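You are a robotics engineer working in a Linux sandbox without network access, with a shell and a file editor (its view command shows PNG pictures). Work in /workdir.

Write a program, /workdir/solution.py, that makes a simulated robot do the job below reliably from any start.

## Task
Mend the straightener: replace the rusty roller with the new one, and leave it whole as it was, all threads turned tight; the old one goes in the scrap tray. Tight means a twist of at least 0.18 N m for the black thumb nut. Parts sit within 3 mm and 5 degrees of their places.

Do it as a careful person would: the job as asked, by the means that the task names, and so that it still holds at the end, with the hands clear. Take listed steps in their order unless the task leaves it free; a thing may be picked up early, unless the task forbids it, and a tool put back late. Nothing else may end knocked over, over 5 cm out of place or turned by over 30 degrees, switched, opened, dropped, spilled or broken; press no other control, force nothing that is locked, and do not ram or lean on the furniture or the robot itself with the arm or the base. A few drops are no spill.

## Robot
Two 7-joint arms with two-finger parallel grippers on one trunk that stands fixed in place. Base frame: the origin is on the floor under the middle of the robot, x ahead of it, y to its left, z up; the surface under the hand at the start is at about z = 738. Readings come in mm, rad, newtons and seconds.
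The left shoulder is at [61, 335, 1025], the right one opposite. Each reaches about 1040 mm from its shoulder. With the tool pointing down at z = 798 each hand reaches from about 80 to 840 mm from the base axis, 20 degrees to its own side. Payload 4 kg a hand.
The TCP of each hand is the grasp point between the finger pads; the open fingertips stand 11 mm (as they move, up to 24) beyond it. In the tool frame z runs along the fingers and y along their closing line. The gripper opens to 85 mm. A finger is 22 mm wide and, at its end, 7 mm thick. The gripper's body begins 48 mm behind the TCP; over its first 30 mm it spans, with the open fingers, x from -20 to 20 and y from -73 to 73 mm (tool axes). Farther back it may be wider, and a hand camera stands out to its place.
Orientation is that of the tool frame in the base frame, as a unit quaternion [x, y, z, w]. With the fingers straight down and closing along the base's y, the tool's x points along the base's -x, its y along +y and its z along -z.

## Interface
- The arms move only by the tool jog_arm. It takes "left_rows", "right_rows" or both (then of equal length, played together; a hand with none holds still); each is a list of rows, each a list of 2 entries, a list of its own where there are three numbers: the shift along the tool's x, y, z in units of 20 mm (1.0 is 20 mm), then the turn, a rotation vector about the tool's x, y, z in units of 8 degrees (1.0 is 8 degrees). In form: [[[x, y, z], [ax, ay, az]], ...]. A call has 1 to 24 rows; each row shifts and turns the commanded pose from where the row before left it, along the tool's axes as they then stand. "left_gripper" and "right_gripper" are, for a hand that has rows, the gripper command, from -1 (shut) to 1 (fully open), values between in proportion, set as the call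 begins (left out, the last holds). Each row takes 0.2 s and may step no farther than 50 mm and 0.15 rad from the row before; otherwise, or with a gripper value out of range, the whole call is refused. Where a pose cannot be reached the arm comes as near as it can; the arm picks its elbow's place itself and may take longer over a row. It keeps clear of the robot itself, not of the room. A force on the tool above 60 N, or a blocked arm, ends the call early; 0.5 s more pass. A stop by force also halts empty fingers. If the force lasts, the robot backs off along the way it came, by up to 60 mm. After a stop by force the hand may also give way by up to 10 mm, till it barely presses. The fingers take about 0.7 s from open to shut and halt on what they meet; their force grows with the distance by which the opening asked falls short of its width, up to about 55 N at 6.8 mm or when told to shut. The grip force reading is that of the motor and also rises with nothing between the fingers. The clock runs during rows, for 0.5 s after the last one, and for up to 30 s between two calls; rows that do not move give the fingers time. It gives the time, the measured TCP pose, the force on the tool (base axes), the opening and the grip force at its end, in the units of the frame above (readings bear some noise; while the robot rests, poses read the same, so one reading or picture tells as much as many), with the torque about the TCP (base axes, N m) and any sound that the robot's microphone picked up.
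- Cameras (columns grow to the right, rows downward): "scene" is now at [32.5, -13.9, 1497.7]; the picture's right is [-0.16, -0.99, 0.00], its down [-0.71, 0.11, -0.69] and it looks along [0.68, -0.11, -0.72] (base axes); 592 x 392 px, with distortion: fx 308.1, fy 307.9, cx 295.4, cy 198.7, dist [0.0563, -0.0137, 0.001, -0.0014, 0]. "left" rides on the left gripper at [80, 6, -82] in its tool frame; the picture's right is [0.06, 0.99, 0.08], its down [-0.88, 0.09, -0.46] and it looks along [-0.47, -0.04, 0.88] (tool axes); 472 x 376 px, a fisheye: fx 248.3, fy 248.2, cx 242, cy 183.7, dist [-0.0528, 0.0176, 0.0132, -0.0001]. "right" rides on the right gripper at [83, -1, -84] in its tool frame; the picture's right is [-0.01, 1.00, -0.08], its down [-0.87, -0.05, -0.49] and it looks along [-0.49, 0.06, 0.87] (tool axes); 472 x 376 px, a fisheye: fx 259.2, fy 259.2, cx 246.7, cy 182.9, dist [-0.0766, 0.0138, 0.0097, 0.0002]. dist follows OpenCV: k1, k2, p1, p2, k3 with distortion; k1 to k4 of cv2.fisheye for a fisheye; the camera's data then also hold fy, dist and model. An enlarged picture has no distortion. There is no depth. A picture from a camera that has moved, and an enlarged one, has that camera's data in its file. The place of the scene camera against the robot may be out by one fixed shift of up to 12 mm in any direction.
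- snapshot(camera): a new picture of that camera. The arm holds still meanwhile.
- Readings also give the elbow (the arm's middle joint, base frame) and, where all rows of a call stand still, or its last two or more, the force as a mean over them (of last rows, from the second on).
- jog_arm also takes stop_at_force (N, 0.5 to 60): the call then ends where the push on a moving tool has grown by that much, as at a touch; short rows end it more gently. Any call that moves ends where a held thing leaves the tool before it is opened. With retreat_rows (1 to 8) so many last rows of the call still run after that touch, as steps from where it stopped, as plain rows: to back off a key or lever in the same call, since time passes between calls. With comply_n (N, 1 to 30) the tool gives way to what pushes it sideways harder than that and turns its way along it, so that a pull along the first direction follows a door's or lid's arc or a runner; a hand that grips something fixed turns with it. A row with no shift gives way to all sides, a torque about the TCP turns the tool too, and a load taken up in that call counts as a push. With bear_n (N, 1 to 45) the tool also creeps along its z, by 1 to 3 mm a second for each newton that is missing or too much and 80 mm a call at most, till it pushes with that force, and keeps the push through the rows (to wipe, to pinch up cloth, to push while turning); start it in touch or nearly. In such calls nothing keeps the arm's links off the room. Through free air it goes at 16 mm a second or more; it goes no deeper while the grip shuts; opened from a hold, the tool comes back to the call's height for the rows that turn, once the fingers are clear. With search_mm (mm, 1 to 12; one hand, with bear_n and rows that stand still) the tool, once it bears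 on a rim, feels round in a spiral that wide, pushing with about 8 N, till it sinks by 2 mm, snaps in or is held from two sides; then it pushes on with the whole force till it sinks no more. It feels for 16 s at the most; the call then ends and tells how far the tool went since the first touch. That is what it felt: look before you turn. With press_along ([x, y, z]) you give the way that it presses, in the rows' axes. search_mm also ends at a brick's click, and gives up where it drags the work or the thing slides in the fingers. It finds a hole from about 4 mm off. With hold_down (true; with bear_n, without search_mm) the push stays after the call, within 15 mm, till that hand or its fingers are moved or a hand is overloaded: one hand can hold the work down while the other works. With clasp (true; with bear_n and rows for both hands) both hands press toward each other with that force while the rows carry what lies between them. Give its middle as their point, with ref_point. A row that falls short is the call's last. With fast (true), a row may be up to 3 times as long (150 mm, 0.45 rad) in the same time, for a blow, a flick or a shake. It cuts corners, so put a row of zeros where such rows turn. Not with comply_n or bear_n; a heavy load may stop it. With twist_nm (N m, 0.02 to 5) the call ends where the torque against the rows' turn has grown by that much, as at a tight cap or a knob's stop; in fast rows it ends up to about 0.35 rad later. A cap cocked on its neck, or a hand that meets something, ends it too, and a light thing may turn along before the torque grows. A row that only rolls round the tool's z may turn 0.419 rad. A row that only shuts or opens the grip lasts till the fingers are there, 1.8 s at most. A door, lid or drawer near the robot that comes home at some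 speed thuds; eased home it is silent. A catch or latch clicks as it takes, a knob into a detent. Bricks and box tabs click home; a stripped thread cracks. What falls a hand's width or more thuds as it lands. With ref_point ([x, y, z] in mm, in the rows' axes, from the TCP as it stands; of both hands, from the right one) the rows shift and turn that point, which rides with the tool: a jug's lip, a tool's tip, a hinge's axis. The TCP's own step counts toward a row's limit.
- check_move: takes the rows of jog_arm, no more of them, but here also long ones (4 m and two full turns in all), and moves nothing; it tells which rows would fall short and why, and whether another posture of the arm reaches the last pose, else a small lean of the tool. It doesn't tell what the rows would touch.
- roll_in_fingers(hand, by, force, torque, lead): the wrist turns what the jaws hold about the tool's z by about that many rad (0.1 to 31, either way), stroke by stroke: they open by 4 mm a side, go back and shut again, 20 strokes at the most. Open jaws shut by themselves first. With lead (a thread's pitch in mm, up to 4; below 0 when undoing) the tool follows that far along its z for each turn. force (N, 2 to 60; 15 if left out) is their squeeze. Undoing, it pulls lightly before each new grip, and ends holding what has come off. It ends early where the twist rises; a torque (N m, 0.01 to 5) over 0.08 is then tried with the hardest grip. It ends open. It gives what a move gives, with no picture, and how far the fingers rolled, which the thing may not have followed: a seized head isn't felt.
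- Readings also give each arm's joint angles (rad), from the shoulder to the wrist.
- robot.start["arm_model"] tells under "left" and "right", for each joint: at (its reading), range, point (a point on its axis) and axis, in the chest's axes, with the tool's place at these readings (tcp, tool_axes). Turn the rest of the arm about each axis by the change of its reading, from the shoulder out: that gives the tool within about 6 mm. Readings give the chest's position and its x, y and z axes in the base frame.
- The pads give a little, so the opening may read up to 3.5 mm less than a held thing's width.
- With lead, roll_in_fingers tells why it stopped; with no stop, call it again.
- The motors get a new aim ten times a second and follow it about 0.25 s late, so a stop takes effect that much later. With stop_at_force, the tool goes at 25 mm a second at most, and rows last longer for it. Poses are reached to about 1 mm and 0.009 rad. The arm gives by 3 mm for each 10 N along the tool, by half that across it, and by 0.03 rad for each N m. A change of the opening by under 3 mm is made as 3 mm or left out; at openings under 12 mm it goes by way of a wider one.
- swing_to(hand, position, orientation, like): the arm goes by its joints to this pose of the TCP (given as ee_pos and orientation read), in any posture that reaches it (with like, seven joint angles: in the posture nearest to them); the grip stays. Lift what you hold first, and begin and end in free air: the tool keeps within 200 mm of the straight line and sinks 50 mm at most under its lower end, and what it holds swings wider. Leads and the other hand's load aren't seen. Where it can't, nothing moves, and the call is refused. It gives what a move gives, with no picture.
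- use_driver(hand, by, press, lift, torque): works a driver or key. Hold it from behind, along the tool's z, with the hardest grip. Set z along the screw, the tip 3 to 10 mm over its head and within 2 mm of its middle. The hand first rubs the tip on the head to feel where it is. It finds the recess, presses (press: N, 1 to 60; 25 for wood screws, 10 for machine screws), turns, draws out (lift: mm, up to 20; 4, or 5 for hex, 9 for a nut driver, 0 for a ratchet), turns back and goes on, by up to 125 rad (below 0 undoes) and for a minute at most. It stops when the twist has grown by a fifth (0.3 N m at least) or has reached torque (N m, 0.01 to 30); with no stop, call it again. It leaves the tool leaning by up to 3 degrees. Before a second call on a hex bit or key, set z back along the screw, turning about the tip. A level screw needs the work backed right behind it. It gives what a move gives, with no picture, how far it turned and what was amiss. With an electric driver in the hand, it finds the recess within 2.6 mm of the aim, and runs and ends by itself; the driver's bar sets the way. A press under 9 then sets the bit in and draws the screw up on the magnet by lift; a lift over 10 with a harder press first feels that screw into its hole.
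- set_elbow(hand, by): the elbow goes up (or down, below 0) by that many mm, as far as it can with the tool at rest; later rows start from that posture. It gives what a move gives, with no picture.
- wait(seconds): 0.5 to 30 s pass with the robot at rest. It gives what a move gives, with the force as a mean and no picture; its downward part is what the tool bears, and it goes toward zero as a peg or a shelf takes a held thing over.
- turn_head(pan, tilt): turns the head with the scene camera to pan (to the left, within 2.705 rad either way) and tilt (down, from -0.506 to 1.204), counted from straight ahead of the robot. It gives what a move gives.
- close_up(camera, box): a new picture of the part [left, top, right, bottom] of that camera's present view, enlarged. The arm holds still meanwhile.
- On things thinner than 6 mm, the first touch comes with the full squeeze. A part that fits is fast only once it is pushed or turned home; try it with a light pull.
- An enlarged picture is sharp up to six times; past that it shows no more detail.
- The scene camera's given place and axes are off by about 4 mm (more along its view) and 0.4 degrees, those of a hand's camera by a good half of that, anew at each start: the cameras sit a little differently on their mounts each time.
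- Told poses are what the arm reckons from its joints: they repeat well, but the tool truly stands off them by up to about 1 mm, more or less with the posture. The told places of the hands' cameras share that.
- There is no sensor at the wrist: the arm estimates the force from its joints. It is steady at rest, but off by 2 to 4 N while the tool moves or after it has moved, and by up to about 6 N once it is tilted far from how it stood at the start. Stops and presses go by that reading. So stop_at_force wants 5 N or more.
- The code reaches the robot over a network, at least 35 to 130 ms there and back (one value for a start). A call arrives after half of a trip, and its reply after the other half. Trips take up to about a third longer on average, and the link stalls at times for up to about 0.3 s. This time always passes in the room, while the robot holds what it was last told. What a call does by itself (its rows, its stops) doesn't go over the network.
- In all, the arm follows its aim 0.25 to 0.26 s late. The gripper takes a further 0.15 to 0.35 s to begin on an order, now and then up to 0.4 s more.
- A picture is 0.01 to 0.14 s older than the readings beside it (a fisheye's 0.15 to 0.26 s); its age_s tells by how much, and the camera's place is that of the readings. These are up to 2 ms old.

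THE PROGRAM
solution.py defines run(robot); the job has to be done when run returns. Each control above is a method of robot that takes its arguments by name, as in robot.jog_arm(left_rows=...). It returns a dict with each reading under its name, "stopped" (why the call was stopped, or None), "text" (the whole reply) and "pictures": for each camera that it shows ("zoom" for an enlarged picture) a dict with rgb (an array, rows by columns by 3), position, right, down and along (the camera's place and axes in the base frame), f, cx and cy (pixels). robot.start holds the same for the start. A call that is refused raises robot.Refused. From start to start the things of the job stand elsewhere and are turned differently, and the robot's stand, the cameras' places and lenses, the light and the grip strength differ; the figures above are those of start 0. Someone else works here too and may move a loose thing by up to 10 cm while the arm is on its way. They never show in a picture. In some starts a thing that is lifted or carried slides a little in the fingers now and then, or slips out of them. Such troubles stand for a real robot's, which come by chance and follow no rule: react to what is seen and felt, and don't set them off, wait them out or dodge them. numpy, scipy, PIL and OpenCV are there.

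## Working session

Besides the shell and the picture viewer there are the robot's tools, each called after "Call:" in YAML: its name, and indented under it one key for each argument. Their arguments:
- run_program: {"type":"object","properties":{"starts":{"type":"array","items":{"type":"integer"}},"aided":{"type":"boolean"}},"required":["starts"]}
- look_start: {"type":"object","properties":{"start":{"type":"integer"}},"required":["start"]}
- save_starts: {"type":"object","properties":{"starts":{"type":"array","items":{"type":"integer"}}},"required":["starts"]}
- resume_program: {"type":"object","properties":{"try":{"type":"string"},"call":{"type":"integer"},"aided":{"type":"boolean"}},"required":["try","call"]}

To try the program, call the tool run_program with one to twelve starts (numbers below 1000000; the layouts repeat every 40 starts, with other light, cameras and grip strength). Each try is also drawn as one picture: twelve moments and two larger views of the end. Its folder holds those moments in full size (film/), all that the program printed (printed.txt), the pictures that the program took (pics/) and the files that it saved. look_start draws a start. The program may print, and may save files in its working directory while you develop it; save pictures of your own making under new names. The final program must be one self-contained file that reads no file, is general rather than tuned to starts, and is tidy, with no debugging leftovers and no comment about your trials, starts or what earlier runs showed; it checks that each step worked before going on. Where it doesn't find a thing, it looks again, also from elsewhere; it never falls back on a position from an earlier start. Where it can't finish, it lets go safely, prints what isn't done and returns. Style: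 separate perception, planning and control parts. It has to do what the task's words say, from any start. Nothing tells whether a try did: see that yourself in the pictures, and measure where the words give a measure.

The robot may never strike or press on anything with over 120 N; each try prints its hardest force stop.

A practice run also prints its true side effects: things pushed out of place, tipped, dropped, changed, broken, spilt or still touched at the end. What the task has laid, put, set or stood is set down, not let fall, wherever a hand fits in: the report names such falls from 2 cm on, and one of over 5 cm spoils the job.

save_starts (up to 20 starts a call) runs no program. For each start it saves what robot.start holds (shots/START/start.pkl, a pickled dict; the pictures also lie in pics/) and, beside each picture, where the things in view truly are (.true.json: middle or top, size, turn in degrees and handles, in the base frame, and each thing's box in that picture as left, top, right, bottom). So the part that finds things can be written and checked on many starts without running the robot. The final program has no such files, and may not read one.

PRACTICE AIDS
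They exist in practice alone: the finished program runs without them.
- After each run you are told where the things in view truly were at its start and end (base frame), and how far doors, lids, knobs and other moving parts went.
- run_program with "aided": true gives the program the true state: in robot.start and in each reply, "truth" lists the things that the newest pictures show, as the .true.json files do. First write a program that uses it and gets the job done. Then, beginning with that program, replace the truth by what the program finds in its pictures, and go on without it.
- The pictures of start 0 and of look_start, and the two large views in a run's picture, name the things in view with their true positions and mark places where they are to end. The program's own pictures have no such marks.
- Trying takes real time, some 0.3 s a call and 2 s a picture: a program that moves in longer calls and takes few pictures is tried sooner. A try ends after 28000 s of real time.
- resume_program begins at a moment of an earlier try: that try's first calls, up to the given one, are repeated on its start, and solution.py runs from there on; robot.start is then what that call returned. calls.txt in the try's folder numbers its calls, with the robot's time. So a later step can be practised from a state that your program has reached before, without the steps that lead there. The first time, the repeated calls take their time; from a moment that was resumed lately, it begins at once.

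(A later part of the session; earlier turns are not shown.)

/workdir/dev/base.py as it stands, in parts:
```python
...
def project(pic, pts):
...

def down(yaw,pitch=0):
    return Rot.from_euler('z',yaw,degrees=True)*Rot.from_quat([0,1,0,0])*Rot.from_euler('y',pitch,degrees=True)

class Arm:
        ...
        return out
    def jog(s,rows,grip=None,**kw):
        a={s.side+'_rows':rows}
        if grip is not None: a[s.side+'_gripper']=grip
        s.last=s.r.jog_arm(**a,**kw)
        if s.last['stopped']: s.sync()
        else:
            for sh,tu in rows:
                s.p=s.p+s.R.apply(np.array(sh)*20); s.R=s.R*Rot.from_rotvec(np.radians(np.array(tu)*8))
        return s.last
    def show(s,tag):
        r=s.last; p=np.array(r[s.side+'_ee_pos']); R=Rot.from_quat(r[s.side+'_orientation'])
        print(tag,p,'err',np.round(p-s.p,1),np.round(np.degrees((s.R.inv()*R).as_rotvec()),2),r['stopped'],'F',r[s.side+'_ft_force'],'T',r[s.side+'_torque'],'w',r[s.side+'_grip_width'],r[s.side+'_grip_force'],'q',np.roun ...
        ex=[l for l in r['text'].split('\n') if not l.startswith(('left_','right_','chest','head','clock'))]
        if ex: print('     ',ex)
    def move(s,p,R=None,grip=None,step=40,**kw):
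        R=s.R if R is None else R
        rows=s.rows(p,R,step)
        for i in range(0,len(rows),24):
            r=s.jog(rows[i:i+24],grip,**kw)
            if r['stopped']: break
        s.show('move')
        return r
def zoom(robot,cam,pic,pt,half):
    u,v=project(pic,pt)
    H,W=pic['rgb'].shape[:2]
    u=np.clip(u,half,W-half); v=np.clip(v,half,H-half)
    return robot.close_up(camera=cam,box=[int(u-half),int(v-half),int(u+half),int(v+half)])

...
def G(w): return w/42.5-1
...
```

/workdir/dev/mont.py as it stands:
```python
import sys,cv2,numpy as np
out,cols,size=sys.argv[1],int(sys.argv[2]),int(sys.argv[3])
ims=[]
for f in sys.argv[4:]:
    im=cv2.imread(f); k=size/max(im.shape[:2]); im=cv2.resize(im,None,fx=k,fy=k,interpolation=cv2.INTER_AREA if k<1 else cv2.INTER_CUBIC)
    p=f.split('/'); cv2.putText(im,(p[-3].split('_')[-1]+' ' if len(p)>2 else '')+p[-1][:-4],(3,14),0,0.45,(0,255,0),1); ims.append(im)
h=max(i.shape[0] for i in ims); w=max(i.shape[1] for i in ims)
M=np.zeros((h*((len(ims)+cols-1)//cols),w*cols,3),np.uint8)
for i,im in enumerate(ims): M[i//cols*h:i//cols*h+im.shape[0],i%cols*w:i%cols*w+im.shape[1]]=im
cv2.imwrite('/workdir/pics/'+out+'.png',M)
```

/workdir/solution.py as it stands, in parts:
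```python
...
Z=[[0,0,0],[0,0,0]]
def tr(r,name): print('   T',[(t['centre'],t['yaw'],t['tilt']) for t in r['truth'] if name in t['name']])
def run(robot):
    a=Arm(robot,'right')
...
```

View /workdir/pics/m1.png

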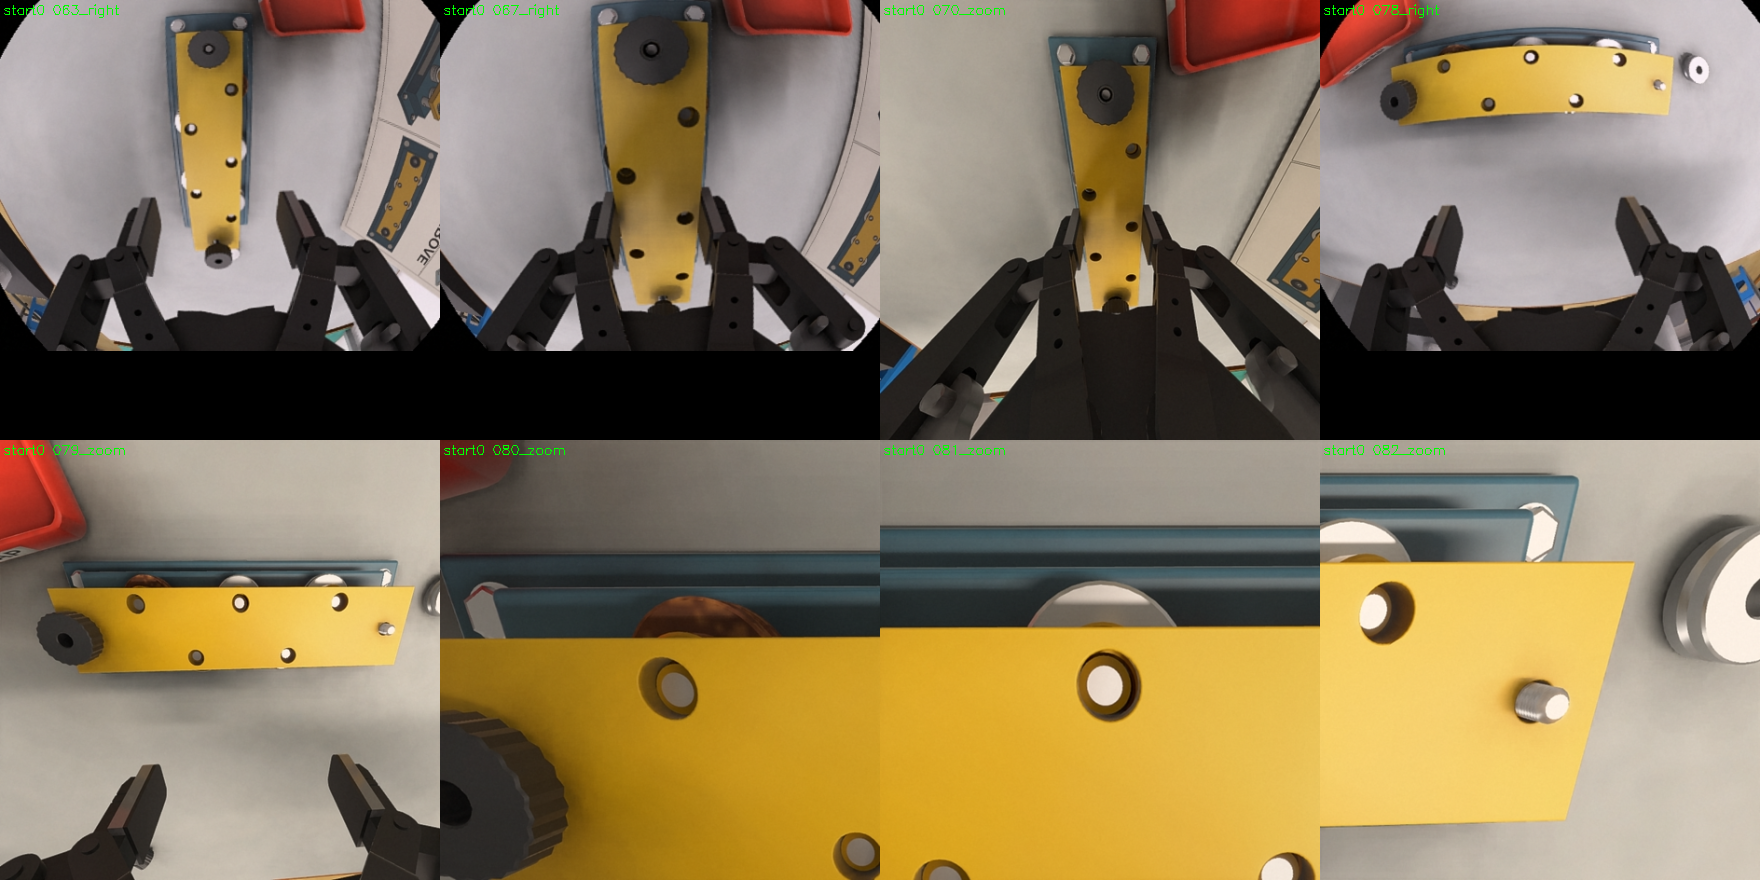

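```bash
cd /workdir; python3 - <<'E'
s=open('dev/base.py').read()
i=s.index('def down('); j=s.index('    def jog(')
s=s[:i]+'''def ori(h,lean=0):
    return Rot.from_euler('z',h+180,degrees=True)*Rot.from_quat([0,1,0,0])*Rot.from_euler('y',lean,degrees=True)

class Arm:
    def __init__(s,robot,side):
        s.r=robot; s.side=side; s.last=robot.start
        if side+'_ee_pos' not in s.last: s.last=robot.wait(seconds=0.5)
        s.sync()
    def sync(s):
        s.p=np.array(s.last[s.side+'_ee_pos']); s.R=Rot.from_quat(s.last[s.side+'_orientation'])
        sg=1 if s.side=='right' else -1
        M=s.R.as_matrix(); h=np.degrees(np.arctan2(M[0,1],-M[1,1]))
        g=np.degrees(np.arctan2(s.p[1]+330*sg,s.p[0]-60)+sg*s.last[s.side+'_joint angles'][6])
        s.h=g+(h-g+180)%360-180; s.lean=np.degrees(np.arctan2(M[2,0],-M[2,2]))
    def rows(s,p,h,lean,step=40):
        p=np.array(p,float)
        n=int(max(1,np.ceil(np.linalg.norm(p-s.p)/step),np.ceil((np.hypot(h-s.h,lean-s.lean)+1)/8.2)))
        out=[]; R=s.R
        for i in range(1,n+1):
            Ri=ori(s.h+(h-s.h)*i/n,s.lean+(lean-s.lean)*i/n)
            out.append([list(R.inv().apply((p-s.p)/n)/20),list(np.degrees((R.inv()*Ri).as_rotvec())/8)]); R=Ri
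        return out
'''+s[j:]
i=s.index('    def move('); j=s.index('def zoom(')
s=s[:i]+'''    def move(s,p,h=None,lean=None,grip=None,step=40,**kw):
        h=s.h if h is None else h; lean=s.lean if lean is None else lean
        rows=s.rows(p,h,lean,step); s.h,s.lean=h,lean
        for i in range(0,len(rows),24):
            r=s.jog(rows[i:i+24],grip,**kw)
            if r['stopped']: s.h,s.lean=h,lean; break
        s.show('move')
        assert np.linalg.norm(s.p-r[s.side+'_ee_pos'])<6
        assert kw or not r['stopped']
        return r
'''+s[j:]
s=s.replace("('left_','right_','chest','head','clock')","('left','right_','right joints','chest','head','clock','stop')").replace("r['stopped'],'F'","(r['stopped'] or '')[:90],'F'")
s+='''def tr(r,name): print('   T',[(t['centre'],t['yaw'],t['tilt']) for t in r['truth'] if name in t['name']])
'''
open('dev/base.py','w').write(s)
E
cat dev/base.py > solution.py; cat >> solution.py <<'E'
def run(robot):
    a=Arm(robot,'right'); print(a.h,a.lean)
    a.move([590,-330,880],0,0)
    a.move([590,-330,775]); a.move([590,-330,755],step=2,stop_at_force=6)
    a.jog([Z],G(40)); a.show('open'); a.move([590,-330,880])
    c=np.array([709,-90,830.])
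    a.move(c+[0,0,50],20-100); a.move(c,step=10)
    for i in range(14):
        a.jog([Z],G(18)); 
        n=9
        a.jog([[[0,0,-0.55/20/n],[0,0,-200/8/n]]]*n+[[[0,0,-2.5/20],[0,0,0]],Z,Z]); a.show('turn'); a.h+=200
        if a.last['right_ft_force'][2]>-3: break
        a.jog([[[0,0,2.5/20],[0,0,0]]]+[Z]*2,G(34)); 
        a.jog([[[0,0,0],[0,0,200/8/n]]]*n); a.h-=200
    assert not a.move(a.p+[0,0,10],step=3,stop_at_force=10)['stopped']
    a.move(a.p+[0,0,40]); a.move([590,-390,880],0)
    a.move([590,-390,775]); a.move([590,-390,755],step=2,stop_at_force=6)
    a.jog([Z],G(40)); a.show('open'); a.move([590,-390,880])
    c=np.array([691.4,-169.4,812])
    a.move(c+[0,0,60],78,grip=G(65))
    a.move(c,step=10);a.jog([Z],-1); a.show('grip'); pic=robot.snapshot(camera='right')['pictures']['right']
    assert not a.move(a.p+[0,0,30],step=3,stop_at_force=20)['stopped']
    a.move(a.p+[0,0,10]); r=zoom(robot,'right',pic,c,180); tr(r,'plate')
    a.move([560,-160,860]); a.move([560,-160,775]); a.move([560,-160,750],step=2,stop_at_force=6)
    a.jog([Z],G(60)); a.show('open'); a.move([560,-160,860])
    a.move([691-60,-169+12,860],-12,grip=1)
    r=robot.snapshot(camera='right');pic=r['pictures']['right']; tr(r,'plate')
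    zoom(robot,'right',pic,[691,-169,790],150)
    zoom(robot,'right',pic,[715,-120,790],45)
    a.move([691,-169,850],-12,grip=1)
    r=robot.snapshot(camera='right');pic=r['pictures']['right']
    zoom(robot,'right',pic,[691,-169,790],150)
    zoom(robot,'right',pic,[715,-120,790],45)
    zoom(robot,'right',pic,[705,-172,790],45)
    zoom(robot,'right',pic,[674,-249,790],45)
E
```

```text
(no output)
```

Call:
resume_program:
  try: "runs/007_start0"
  call: 32
  aided: true

```text
start 0: the program crashed; ended at 273 s after 30 calls; force stops 0; side effects: st nut0 is still touched; st nut0 was turned back after it was tightened; picture: runs/009_start0/film.png
truly, at the start (base frame, mm): roller middle [671.0, -329.0, 745.0], turned -80.0 degrees; roller middle [684.0, -141.0, 775.0], turned -102.0 degrees; roller middle [672.0, -192.0, 775.0], turned -102.0 degrees; yellow top plate middle [691.0, -169.0, 798.0], turned -102.0 degrees; black thumb nut middle [709.0, -90.0, 813.0], turned -167.0 degrees; black thumb nut middle [674.0, -249.0, 813.0], turned 63.0 degrees; scrap top [807.0, -26.0, 742.0], turned -90.0 degrees
truly, at the end (base frame, mm): roller middle [671.0, -329.0, 745.0], turned -80.0 degrees; roller middle [684.0, -141.0, 775.0], turned -102.0 degrees; brass spacer middle [684.0, -141.0, 787.0], turned -102.0 degrees; roller middle [672.0, -192.0, 775.0], turned -102.0 degrees; brass spacer middle [672.0, -192.0, 787.0], turned -102.0 degrees; yellow top plate middle [691.0, -169.0, 798.0], turned -102.0 degrees; black thumb nut middle [709.0, -90.0, 816.0], turned -46.0 degrees; black thumb nut middle [591.0, -331.0, 746.0], turned -104.0 degrees; scrap top [807.0, -26.0, 742.0], turned -90.0 degrees; scrap tray middle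 [807.0, -26.0, 753.0], turned -90.0 degrees; leaflet middle [980.0, -160.0, 875.0], turned -104.0 degrees
22.3 54.4 q [ 0.03  0.85  0.06  1.54 -0.06  0.75  0.06] t 202.6
open [ 590.5 -330.9  761.4] err [ 0.   0.  -0.1] [0. 0. 0.]  F [1.2, 0.8, 0.4] T [-0.13, 0.15, -0.02] w 40.3 0.1 q [ 0.03  0.85  0.06  1.54 -0.06  0.75  0.06] t 204.0
move [ 589.8 -329.6  879.3] err [-0.2  0.4 -0.7] [-0.11  0.    0.23]  F [-0.5, -0.3, 1.1] T [0.06, -0.12, -0.03] w 40.3 0.1 q [ 0.04  0.67  0.07  1.45 -0.05  1.02  0.04] t 205.9
move [709. -91. 881.] err [ 0. -1.  1.] [-0.09  0.07  0.02]  F [0.0, -0.1, -0.2] T [0.02, -0.16, -0.09] w 40.3 0.1 q [ 0.44  1.12  0.38  0.52 -0.34  1.53 -1.65] t 209.2
move [709.1 -90.9 830.4] err [ 0.1 -0.9  0.4] [-0.09  0.07  0.02]  F [0.5, -0.9, 0.2] T [0.02, 0.1, 0.01] w 40.3 0.2 q [ 0.45  1.15  0.37  0.62 -0.34  1.41 -1.63] t 210.8
turn [707.9 -89.  830.9] err [-1.1  1.  -2.2] [-0.03  0.41 -0.25]  F [-2.2, 2.5, -3.3] T [0.25, -0.13, -0.06] w 23.8 31.2 q [ 0.2   1.2  -0.63  0.6   0.58  1.44  1.55] t 217.1
turn [707.7 -88.8 831.4] err [-1.3  1.2 -2.2] [ 0.06  0.1  -0.41]  F [-2.3, 2.9, -3.5] T [0.07, -0.17, 0.0] w 23.0 31.2 q [ 0.19  1.22 -0.71  0.6   0.66  1.45  1.53] t 227.7
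turn [708.1 -89.3 831.8] err [-0.9  0.7 -2.4] [-0.24  0.27 -0.1 ]  F [-2.2, 2.4, -3.1] T [0.15, -0.28, 0.01] w 22.7 30.9 q [ 0.18  1.22 -0.74  0.61  0.69  1.45  1.52] t 239.2
turn [708.4 -89.6 832.6] err [-0.6  0.4 -2.1] [ 0.1  -0.06  0.1 ]  F [-3.4, -1.3, -3.7] T [0.2, -0.11, -0.04] w 23.8 32.1 q [ 0.19  1.22 -0.71  0.59  0.66  1.46  1.53] t 249.8
turn [708.1 -89.5 833.8] err [-0.9  0.5 -1.5] [-0.1   0.06 -0.1 ]  F [-1.5, 3.4, -4.1] T [-0.09, -0.19, -0.02] w 23.0 31.7 q [ 0.18  1.22 -0.76  0.6   0.71  1.46  1.51] t 260.8
turn [708.2 -89.8 834.8] err [-0.8  0.2 -1. ] [-0.06 -0.1   0.  ]  F [-3.9, -1.3, -2.8] T [0.1, -0.15, -0.13] w 22.7 31.5 q [ 0.18  1.22 -0.75  0.59  0.7   1.47  1.52] t 271.4
move [708.3 -89.8 834.8] err [0. 0. 0.] [0. 0. 0.] stopped in row 4 (right hand): the force on the tool changed by as much as was asked; the  F [-2.9, -1.6, 0.4] T [0.1, -0.12, -0.12] w 22.7 31.2 q [ 0.19  1.22 -0.74  0.59  0.7   1.47  1.52] t 272.9
Traceback (most recent call last):
  File "solution.py", line 90, in run
    assert not a.move(a.p+[0,0,10],step=3,stop_at_force=10)['stopped']
           ^^^^^^^^^^^^^^^^^^^^^^^^^^^^^^^^^^^^^^^^^^^^^^^^^^^^^^^^^^^
AssertionError
```

```bash
cd /workdir; d=$(ls -d runs/* | tail -1); sed 's/ q \[.*\] t/ t/' $d/printed.txt | cut -c1-200 | head -28;  python3 dev/mont.py m1 4 400 $(ls $d/pics/*.png | tail -8)
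```

```text
187.33822580598553 -0.09235240487197525
move [ 589.8 -329.9  880.5] err [-0.2  0.1  0.5] [-0.23  0.   -0.34]  F [-0.3, -0.1, -0.3] T [0.04, -0.11, -0.02] w 22.7 55.3 t 198.0
move [ 589.6 -330.7  777. ] err [-0.4 -0.7  2. ] [-0.11  0.   -0.34]  F [-0.4, -0.7, -0.2] T [0.03, -0.1, -0.03] w 22.3 54.6 t 199.9
move [ 590.5 -330.9  761.5] err [0. 0. 0.] [0. 0. 0.] stopped in row 10 (right hand): the force on the tool changed by as much as was asked; the F [1.1, 0.6, 0.7] T [-0.11, 0.15, -0.02] w 22.3 54.4 t 
open [ 590.5 -330.9  761.4] err [ 0.   0.  -0.1] [0. 0. 0.]  F [1.2, 0.8, 0.4] T [-0.13, 0.15, -0.02] w 40.3 0.1 t 204.0
move [ 589.8 -329.6  879.3] err [-0.2  0.4 -0.7] [-0.11  0.    0.23]  F [-0.5, -0.3, 1.1] T [0.06, -0.12, -0.03] w 40.3 0.1 t 205.9
move [709. -91. 881.] err [ 0. -1.  1.] [-0.09  0.07  0.02]  F [0.0, -0.1, -0.2] T [0.02, -0.16, -0.09] w 40.3 0.1 t 209.2
move [709.1 -90.9 830.4] err [ 0.1 -0.9  0.4] [-0.09  0.07  0.02]  F [0.5, -0.9, 0.2] T [0.02, 0.1, 0.01] w 40.3 0.2 t 210.8
turn [707.9 -89.  830.9] err [-1.1  1.  -2.2] [-0.03  0.41 -0.25]  F [-2.2, 2.5, -3.3] T [0.25, -0.13, -0.06] w 23.8 31.2 t 217.1
turn [707.7 -88.8 831.4] err [-1.3  1.2 -2.2] [ 0.06  0.1  -0.41]  F [-2.3, 2.9, -3.5] T [0.07, -0.17, 0.0] w 23.0 31.2 t 227.7
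turn [708.1 -89.3 831.8] err [-0.9  0.7 -2.4] [-0.24  0.27 -0.1 ]  F [-2.2, 2.4, -3.1] T [0.15, -0.28, 0.01] w 22.7 30.9 t 239.2
turn [708.4 -89.6 832.6] err [-0.6  0.4 -2.1] [ 0.1  -0.06  0.1 ]  F [-3.4, -1.3, -3.7] T [0.2, -0.11, -0.04] w 23.8 32.1 t 249.8
turn [708.1 -89.5 833.8] err [-0.9  0.5 -1.5] [-0.1   0.06 -0.1 ]  F [-1.5, 3.4, -4.1] T [-0.09, -0.19, -0.02] w 23.0 31.7 t 260.8
turn [708.2 -89.8 834.8] err [-0.8  0.2 -1. ] [-0.06 -0.1   0.  ]  F [-3.9, -1.3, -2.8] T [0.1, -0.15, -0.13] w 22.7 31.5 t 271.4
move [708.3 -89.8 834.8] err [0. 0. 0.] [0. 0. 0.] stopped in row 4 (right hand): the force on the tool changed by as much as was asked; the  F [-2.9, -1.6, 0.4] T [0.1, -0.12, -0.12] w 22.7 31.2 t 27
Traceback (most recent call last):
  File "solution.py", line 90, in run
    assert not a.move(a.p+[0,0,10],step=3,stop_at_force=10)['stopped']
           ^^^^^^^^^^^^^^^^^^^^^^^^^^^^^^^^^^^^^^^^^^^^^^^^^^^^^^^^^^^
AssertionErrorls: cannot access 'runs/009_start0/pics/*.png': No such file or directory
Traceback (most recent call last):
  File "/workdir/dev/mont.py", line 7, in <module>
    h=max(i.shape[0] for i in ims); w=max(i.shape[1] for i in ims)
ValueError: max() iterable argument is empty
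```

View /workdir/pics/m1.png

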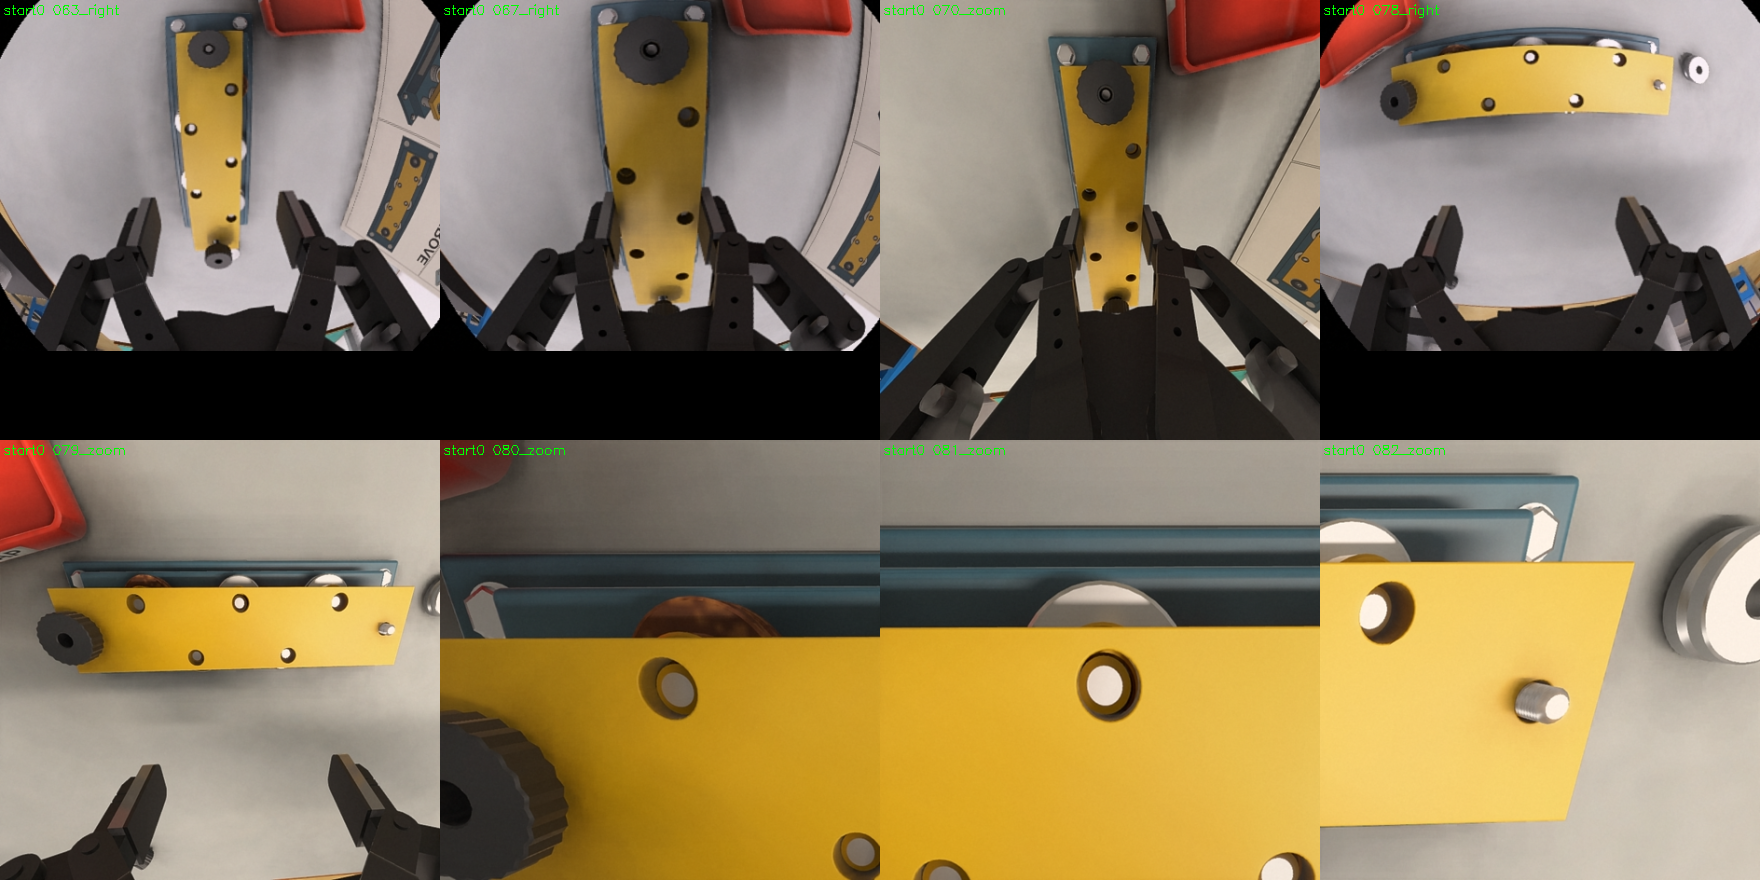

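```bash
cd /workdir; tail -1 runs/009_start0/calls.txt; python3 - <<'E'
s=open('solution.py').read()
i=s.index("    a.move([590,-330,880],0,0)"); j=s.index("    a.move(a.p+[0,0,40]); a.move([590,-390")
s=s[:i]+'''    c=np.array([708.7,-90,833.])
    for i in range(8):
        a.move(c,grip=G(34)); a.jog([Z])
        n=9
        a.jog([[[0,0,0],[0,0,200/8/n]]]*n); a.h-=200
        a.jog([Z],G(18)); 
        a.jog([[[0,0,-0.55/20/n],[0,0,-200/8/n]]]*n); a.show('turn'); a.h+=200; c[2]+=0.55
        if not a.move(c+[0,0,7],step=2,stop_at_force=7)['stopped']: break
    assert not a.move(a.p+[0,0,10],step=3,stop_at_force=10)['stopped']
'''+s[j:]
open('solution.py','w').write(s)
E
```

```text
62 272.9 s jog_arm
```

Call:
resume_program:
  try: "runs/009_start0"
  call: 62
  aided: true

```text
start 0: the program ran to its end; ended at 358 s after 53 calls; force stops 0; side effects: none; picture: runs/010_start0/film.png
truly, at the start (base frame, mm): roller middle [671.0, -329.0, 745.0], turned -80.0 degrees; roller middle [684.0, -141.0, 775.0], turned -102.0 degrees; roller middle [672.0, -192.0, 775.0], turned -102.0 degrees; yellow top plate middle [691.0, -169.0, 798.0], turned -102.0 degrees; black thumb nut middle [709.0, -90.0, 813.0], turned -167.0 degrees; black thumb nut middle [674.0, -249.0, 813.0], turned 63.0 degrees; scrap top [807.0, -26.0, 742.0], turned -90.0 degrees
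truly, at the end (base frame, mm): roller middle [671.0, -329.0, 745.0], turned -80.0 degrees; brass spacer middle [716.0, -121.0, 787.0], turned -102.0 degrees; roller middle [704.0, -172.0, 775.0], turned -102.0 degrees; brass spacer middle [704.0, -172.0, 787.0], turned -102.0 degrees; roller middle [693.0, -224.0, 775.0], turned -102.0 degrees; brass spacer middle [693.0, -224.0, 787.0], turned -102.0 degrees; roller middle [684.0, -141.0, 775.0], turned -102.0 degrees; brass spacer middle [684.0, -141.0, 787.0], turned -102.0 degrees; roller middle [672.0, -192.0, 775.0], turned -102.0 degrees; brass spacer middle [672.0, -192.0, 787.0], turned -102.0 degrees; yellow top plate middle [562.0, -159.0, 743.0], turned -102.0 degrees; black thumb nut middle [589.0, -390.0, 746.0], turned -78.0 degrees; black thumb nut middle [591.0, -331.0, 746.0], turned -105.0 degrees; rusty roller middle [716.0, -121.0, 775.0], turned -102.0 degrees; scrap top [807.0, -26.0, 742.0], turned -90.0 degrees; scrap tray middle [807.0, -26.0, 753.0], turned -90.0 degrees
[-0.31  0.89 -0.34  1.52  0.37  0.8  -0.17] t 332.2
move [ 589.4 -390.8  880.3] err [-0.6 -0.8  0.3] [0.34 0.27 0.34]  F [-0.2, 0.3, 0.8] T [-0.07, -0.04, 0.03] w 39.6 0.0 q [-0.35  0.71 -0.39  1.44  0.29  1.04 -0.11] t 333.5
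move [ 691.8 -170.5  872.6] err [ 0.4 -1.1  0.6] [-0.04  0.11  0.02]  F [0.3, 0.3, 1.1] T [-0.01, -0.03, -0.12] w 64.8 0.1 q [ 0.03  1.05 -0.65  0.84  0.56  1.38  0.86] t 336.1
move [ 692.4 -170.3  812.2] err [ 1.  -0.9  0.2] [-0.11  0.2   0.18]  F [-0.3, -0.2, 0.0] T [0.0, -0.07, 0.04] w 64.8 0.1 q [ 0.02  1.11 -0.62  0.92  0.58  1.25  0.83] t 338.0
grip [ 691.9 -169.7  813.1] err [ 0.5 -0.3  1.1] [-0.04  0.11  0.18]  F [-3.6, 0.2, 1.1] T [0.0, -0.18, -0.03] w 41.8 54.1 q [ 0.02  1.11 -0.62  0.92  0.57  1.25  0.83] t 339.9
move [ 692.6 -169.4  842.6] err [ 1.2 -0.   0.6] [-0.27  0.22  0.18]  F [-1.2, -0.1, -1.2] T [0.04, -0.27, -0.03] w 41.8 54.4 q [ 0.02  1.07 -0.63  0.89  0.56  1.31  0.84] t 342.5
move [ 692.1 -170.4  852.4] err [ 0.7 -1.   0.4] [-0.27  0.22  0.18]  F [-0.8, 0.2, -2.1] T [0.02, -0.17, 0.05] w 41.8 54.3 q [ 0.02  1.07 -0.66  0.88  0.58  1.33  0.84] t 343.3
   T [([693.0, -170.0, 838.0], -102.0, 1)]
move [ 561.6 -159.4  860.1] err [1.6 0.6 0.1] [-0.27  0.22  0.18]  F [0.3, -0.5, -1.9] T [-0.05, -0.07, -0.06] w 41.8 54.8 q [-0.05  0.81 -0.68  1.47  0.55  1.06  0.62] t 345.5
move [ 561.9 -159.2  774.9] err [ 1.9  0.8 -0.1] [-0.27  0.22  0.18]  F [-0.2, -0.4, -2.1] T [0.1, -0.1, -0.11] w 41.8 55.0 q [-0.03  0.93 -0.62  1.53  0.64  0.88  0.54] t 347.4
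move [ 561.3 -159.8  763.5] err [0. 0. 0.] [0. 0. 0.] stopped in row 9 (right hand): the force on the tool changed by as much as was asked; the  F [-1.0, 0.8, -1.8] T [-0.15, -0.17, 0.04] w 41.8 55.2 q [-0.02  0.95 -0.61  1.54  0.65  0.86  0.53] t 349.8
open [ 561.4 -159.8  763.7] err [0.1 0.  0.2] [0.02 0.16 0.  ]  F [-0.7, 0.5, 0.0] T [-0.09, -0.16, 0.06] w 60.1 0.1 q [-0.02  0.95 -0.61  1.54  0.65  0.86  0.53] t 350.9
move [ 560.8 -159.7  861. ] err [0.8 0.3 1. ] [-0.11  0.2   0.09]  F [0.1, 0.6, 0.3] T [-0.2, 0.06, -0.08] w 60.1 0.0 q [-0.06  0.8  -0.69  1.47  0.55  1.06  0.62] t 352.1
move [ 631.6 -156.8  860.4] err [0.6 0.2 0.4] [ 0.34 -0.33  0.17]  F [0.3, -0.1, 0.2] T [0.02, 0.07, -0.08] w 85.3 0.1 q [ 0.16  0.86 -0.28  1.17  0.23  1.13 -0.65] t 355.2
   T [([562.0, -159.0, 743.0], -102.0, 0)]
move [ 691.4 -168.7  851.5] err [0.4 0.3 1.5] [ 0.35 -0.22  0.17]  F [-1.3, 0.5, -1.2] T [-0.08, -0.38, 0.03] w 85.3 0.2 q [ 0.15  1.01 -0.26  0.88  0.23  1.27 -0.57] t 357.1
```

```bash
cd /workdir; d=$(ls -d runs/* | tail -1); sed 's/ q \[.*\] t/ t/; s/(right hand).*the  F/F/' $d/printed.txt | cut -c1-200 | head -22; rm pics/m1.png; python3 dev/mont.py m1 4 400 $(ls $d/pics/*.png | tail -8)
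```

```text
120.4112101136642 0.298267258888208
move [710.2 -91.  832.9] err [ 1.5 -1.  -0.1] [-0.26 -0.28  0.41]  F [-0.5, -1.7, 0.4] T [0.22, -0.15, -0.04] w 33.8 0.1 t 273.9
turn [707.9 -89.1 833.8] err [-0.8  0.9  0.3] [ 0.01 -0.04  0.41]  F [-5.2, 1.1, 1.6] T [0.12, 0.03, 0.08] w 23.0 32.0 t 283.4
move [707.9 -89.2 833.8] err [0. 0. 0.] [0. 0. 0.] stopped in row 4 F [-3.9, 0.5, 1.2] T [0.11, 0.04, 0.06] w 23.0 31.6 t 285.0
move [710.7 -91.7 833.7] err [ 2.  -1.7  0.2] [-0.23 -0.7   0.67]  F [-0.8, -1.7, 0.2] T [0.25, -0.15, 0.05] w 33.8 0.0 t 286.3
turn [707.3 -88.1 833.7] err [-1.4  1.9 -0.4] [-0.04 -0.14  0.41]  F [-7.7, 3.3, 0.9] T [-0.05, -0.08, -0.05] w 23.8 31.7 t 295.7
move [707.3 -88.1 833.7] err [0. 0. 0.] [0. 0. 0.] stopped in row 4 F [-1.0, 1.1, 0.8] T [-0.02, -0.05, -0.03] w 23.8 31.9 t 297.2
move [708.7 -90.5 834.8] err [ 0.  -0.5  0.7] [-0.28  0.13  0.16]  F [-0.2, 1.0, -0.3] T [-0.14, -0.07, 0.03] w 33.8 0.0 t 298.5
turn [708.  -89.7 834.8] err [-0.7  0.3  0.2] [ 0.01 -0.04  0.16]  F [-1.3, 0.6, 1.5] T [-0.01, -0.24, -0.05] w 22.7 31.8 t 308.2
move [708.  -89.7 834.9] err [0. 0. 0.] [0. 0. 0.] stopped in row 4 F [-1.4, 0.4, 1.4] T [-0.04, -0.22, -0.05] w 22.7 31.2 t 309.5
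move [709.2 -89.9 834.8] err [0.5 0.1 0.2] [ 0.01 -0.04  0.16]  F [-1.3, 0.2, 1.4] T [-0.15, -0.26, -0.07] w 33.5 0.1 t 310.8
turn [708.5 -89.5 835.6] err [-0.2  0.5  0.4] [ 0.07  0.06 -0.16]  F [-2.8, 1.4, 0.3] T [0.05, -0.03, 0.0] w 23.0 32.0 t 320.4
move [709.9 -90.9 842.6] err [ 1.2 -0.9  0.4] [ 0.01 -0.04  0.26]  F [0.1, -0.1, 1.0] T [-0.05, 0.02, -0.01] w 23.0 31.9 t 321.9
move [709.7 -89.7 852.6] err [1.  0.3 0.4] [ 0.01 -0.04  0.26]  F [-0.2, 0.2, 0.0] T [-0.04, 0.05, -0.07] w 23.0 31.6 t 323.2
move [708.7 -90.2 892.5] err [ 0.  -0.2  0.3] [0.07 0.06 0.26]  F [-0.1, -0.1, -0.9] T [-0.05, -0.07, 0.05] w 23.0 31.4 t 324.0
move [ 590.5 -390.7  880.7] err [ 0.5 -0.7  0.7] [-0.   -0.18  0.11]  F [0.1, -0.5, 1.5] T [0.09, 0.03, -0.02] w 22.7 30.9 t 327.6
move [ 590.6 -390.1  774.9] err [ 0.6 -0.1 -0.1] [-0.11 -0.18 -0.11]  F [-0.6, 0.4, -0.4] T [-0.08, -0.2, 0.02] w 22.7 29.8 t 328.7
move [ 590.2 -389.6  763.8] err [0. 0. 0.] [0. 0. 0.] stopped in row 9 F [-0.3, -0.8, 0.6] T [0.15, -0.08, 0.13] w 22.7 30.4 t 331.0
open [ 590.2 -389.6  763.8] err [0. 0. 0.] [0. 0. 0.]  F [-0.1, -0.9, 0.3] T [0.13, -0.07, 0.09] w 39.6 0.0 t 332.2
move [ 589.4 -390.8  880.3] err [-0.6 -0.8  0.3] [0.34 0.27 0.34]  F [-0.2, 0.3, 0.8] T [-0.07, -0.04, 0.03] w 39.6 0.0 t 333.5
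move [ 691.8 -170.5  872.6] err [ 0.4 -1.1  0.6] [-0.04  0.11  0.02]  F [0.3, 0.3, 1.1] T [-0.01, -0.03, -0.12] w 64.8 0.1 t 336.1
move [ 692.4 -170.3  812.2] err [ 1.  -0.9  0.2] [-0.11  0.2   0.18]  F [-0.3, -0.2, 0.0] T [0.0, -0.07, 0.04] w 64.8 0.1 t 338.0
```

View /workdir/pics/m1.png

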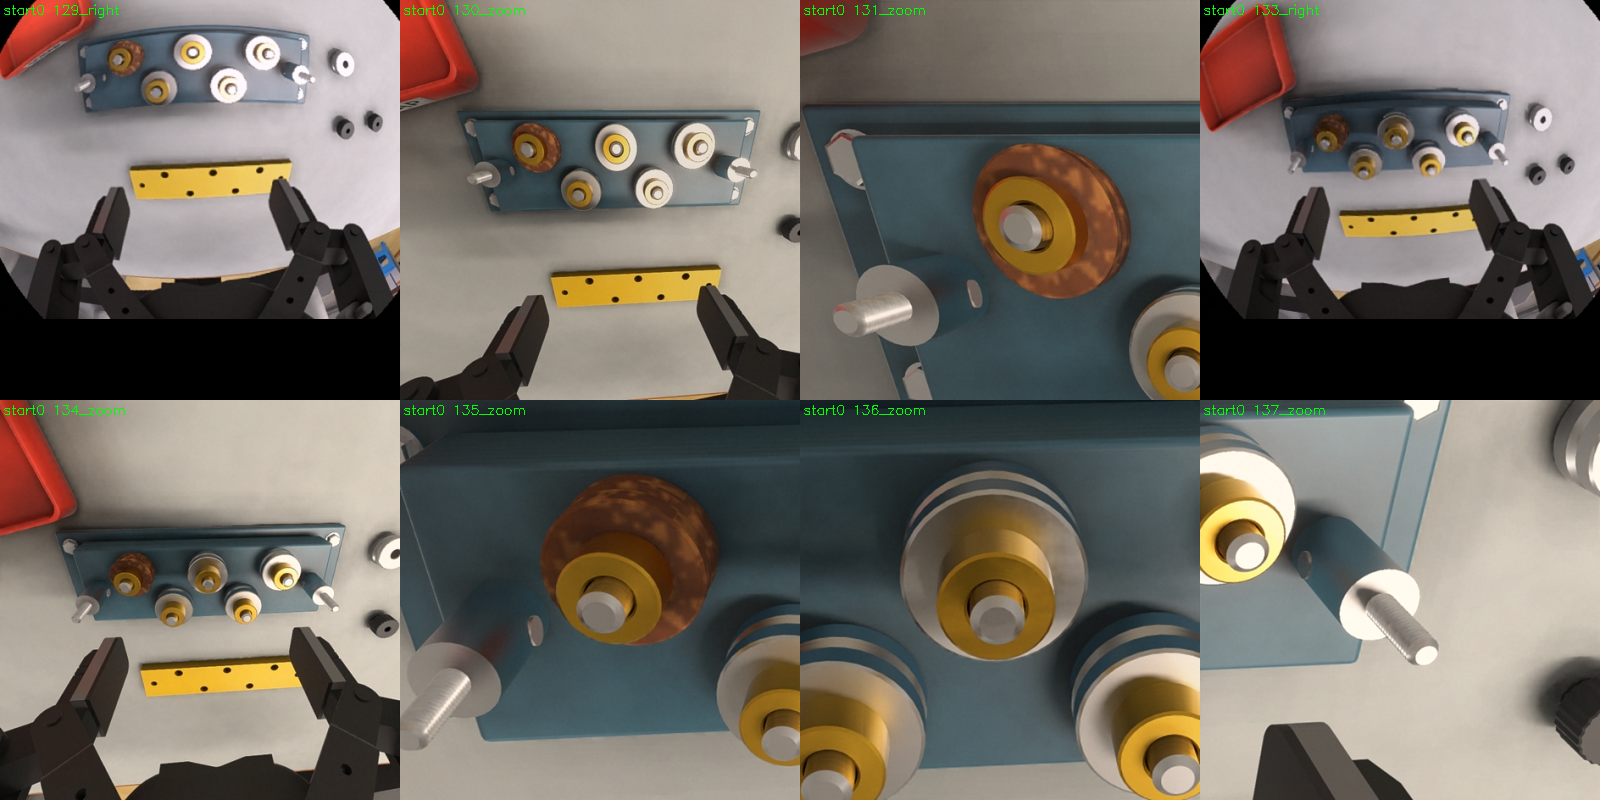

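```bash
cd /workdir; ls runs; tail -3 runs/010_start0/calls.txt; cat > dev/lib.py <<'E'
import json,cv2,numpy as np,sys
sys.path.insert(0,'/workdir/dev')
from base import project
def load(f):
    f=f[:-4] if f.endswith('.png') else f
    p=json.load(open(f+'.json'))
    for k in ('position','right','down','along','dist'):
        if k in p: p[k]=np.array(p[k])
    p['rgb']=cv2.imread(f+'.png')[...,::-1].copy(); return p
def rect(pic,c,hx,hy,res,yaw=0):
    u=np.arange(-hx,hx+1e-6,res); v=np.arange(-hy,hy+1e-6,res); U,V=np.meshgrid(u,v)
    a=np.radians(yaw); ex=np.array([np.cos(a),np.sin(a),0]); ey=np.array([np.sin(a),-np.cos(a),0])
    px=project(pic,np.array(c)+U[...,None]*ex+V[...,None]*ey).astype(np.float32)
    return cv2.remap(pic['rgb'],px[...,0],px[...,1],cv2.INTER_CUBIC)
def save(n,im): cv2.imwrite('/workdir/pics/'+n+'.png',np.ascontiguousarray(im[...,::-1]))
E
cat > dev/geo.py <<'E'
from lib import *
s=185.3/196
c=np.array([691.4,-169.4]); a=np.radians(-102.3); ex=np.array([np.cos(a),np.sin(a)]); ey=np.array([-ex[1],ex[0]])
ims=[]
for n,off in (('131',(0,0,0)),('135',(0,0,0)),('136',(0,0,0)),('137',(0,0,0))):
    p=load(f'/workdir/runs/010_start0/pics/{n}_zoom')
    im=cv2.resize(p['rgb'],None,fx=1.5,fy=1.5)
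    def circ(x,y,z,r,col):
        q=c+s*(x*ex+y*ey); t=np.linspace(0,6.283,40)
        P=np.stack([q[0]+r*s*np.cos(t),q[1]+r*s*np.sin(t),738+z*s+0*t],1)+off
        for u,v in (project(p,P)+.5)*1.5-.5: cv2.circle(im,(int(u),int(v)),1,col,-1)
    for x,y in ((-56,15),(0,15),(56,15),(28,-15),(-28,-15)):
        circ(x,y,47,15,(0,255,0)); circ(x,y,57.5,9,(255,0,0)); circ(x,y,65,3.5,(0,0,255))
    for x in (-86,86):
        circ(x,0,58,8,(0,255,0)); circ(x,0,79,3,(0,0,255))
    ims.append(im)
save('m1',np.vstack([np.hstack(ims[:2]),np.hstack(ims[2:])]))
E
cd dev; python3 geo.py
```

```text
002_start1
004_start0
006_start0
007_start0
008_start0
009_start0
010_start0
113 357.3 s close_up
114 357.4 s close_up
115 357.5 s close_up
```

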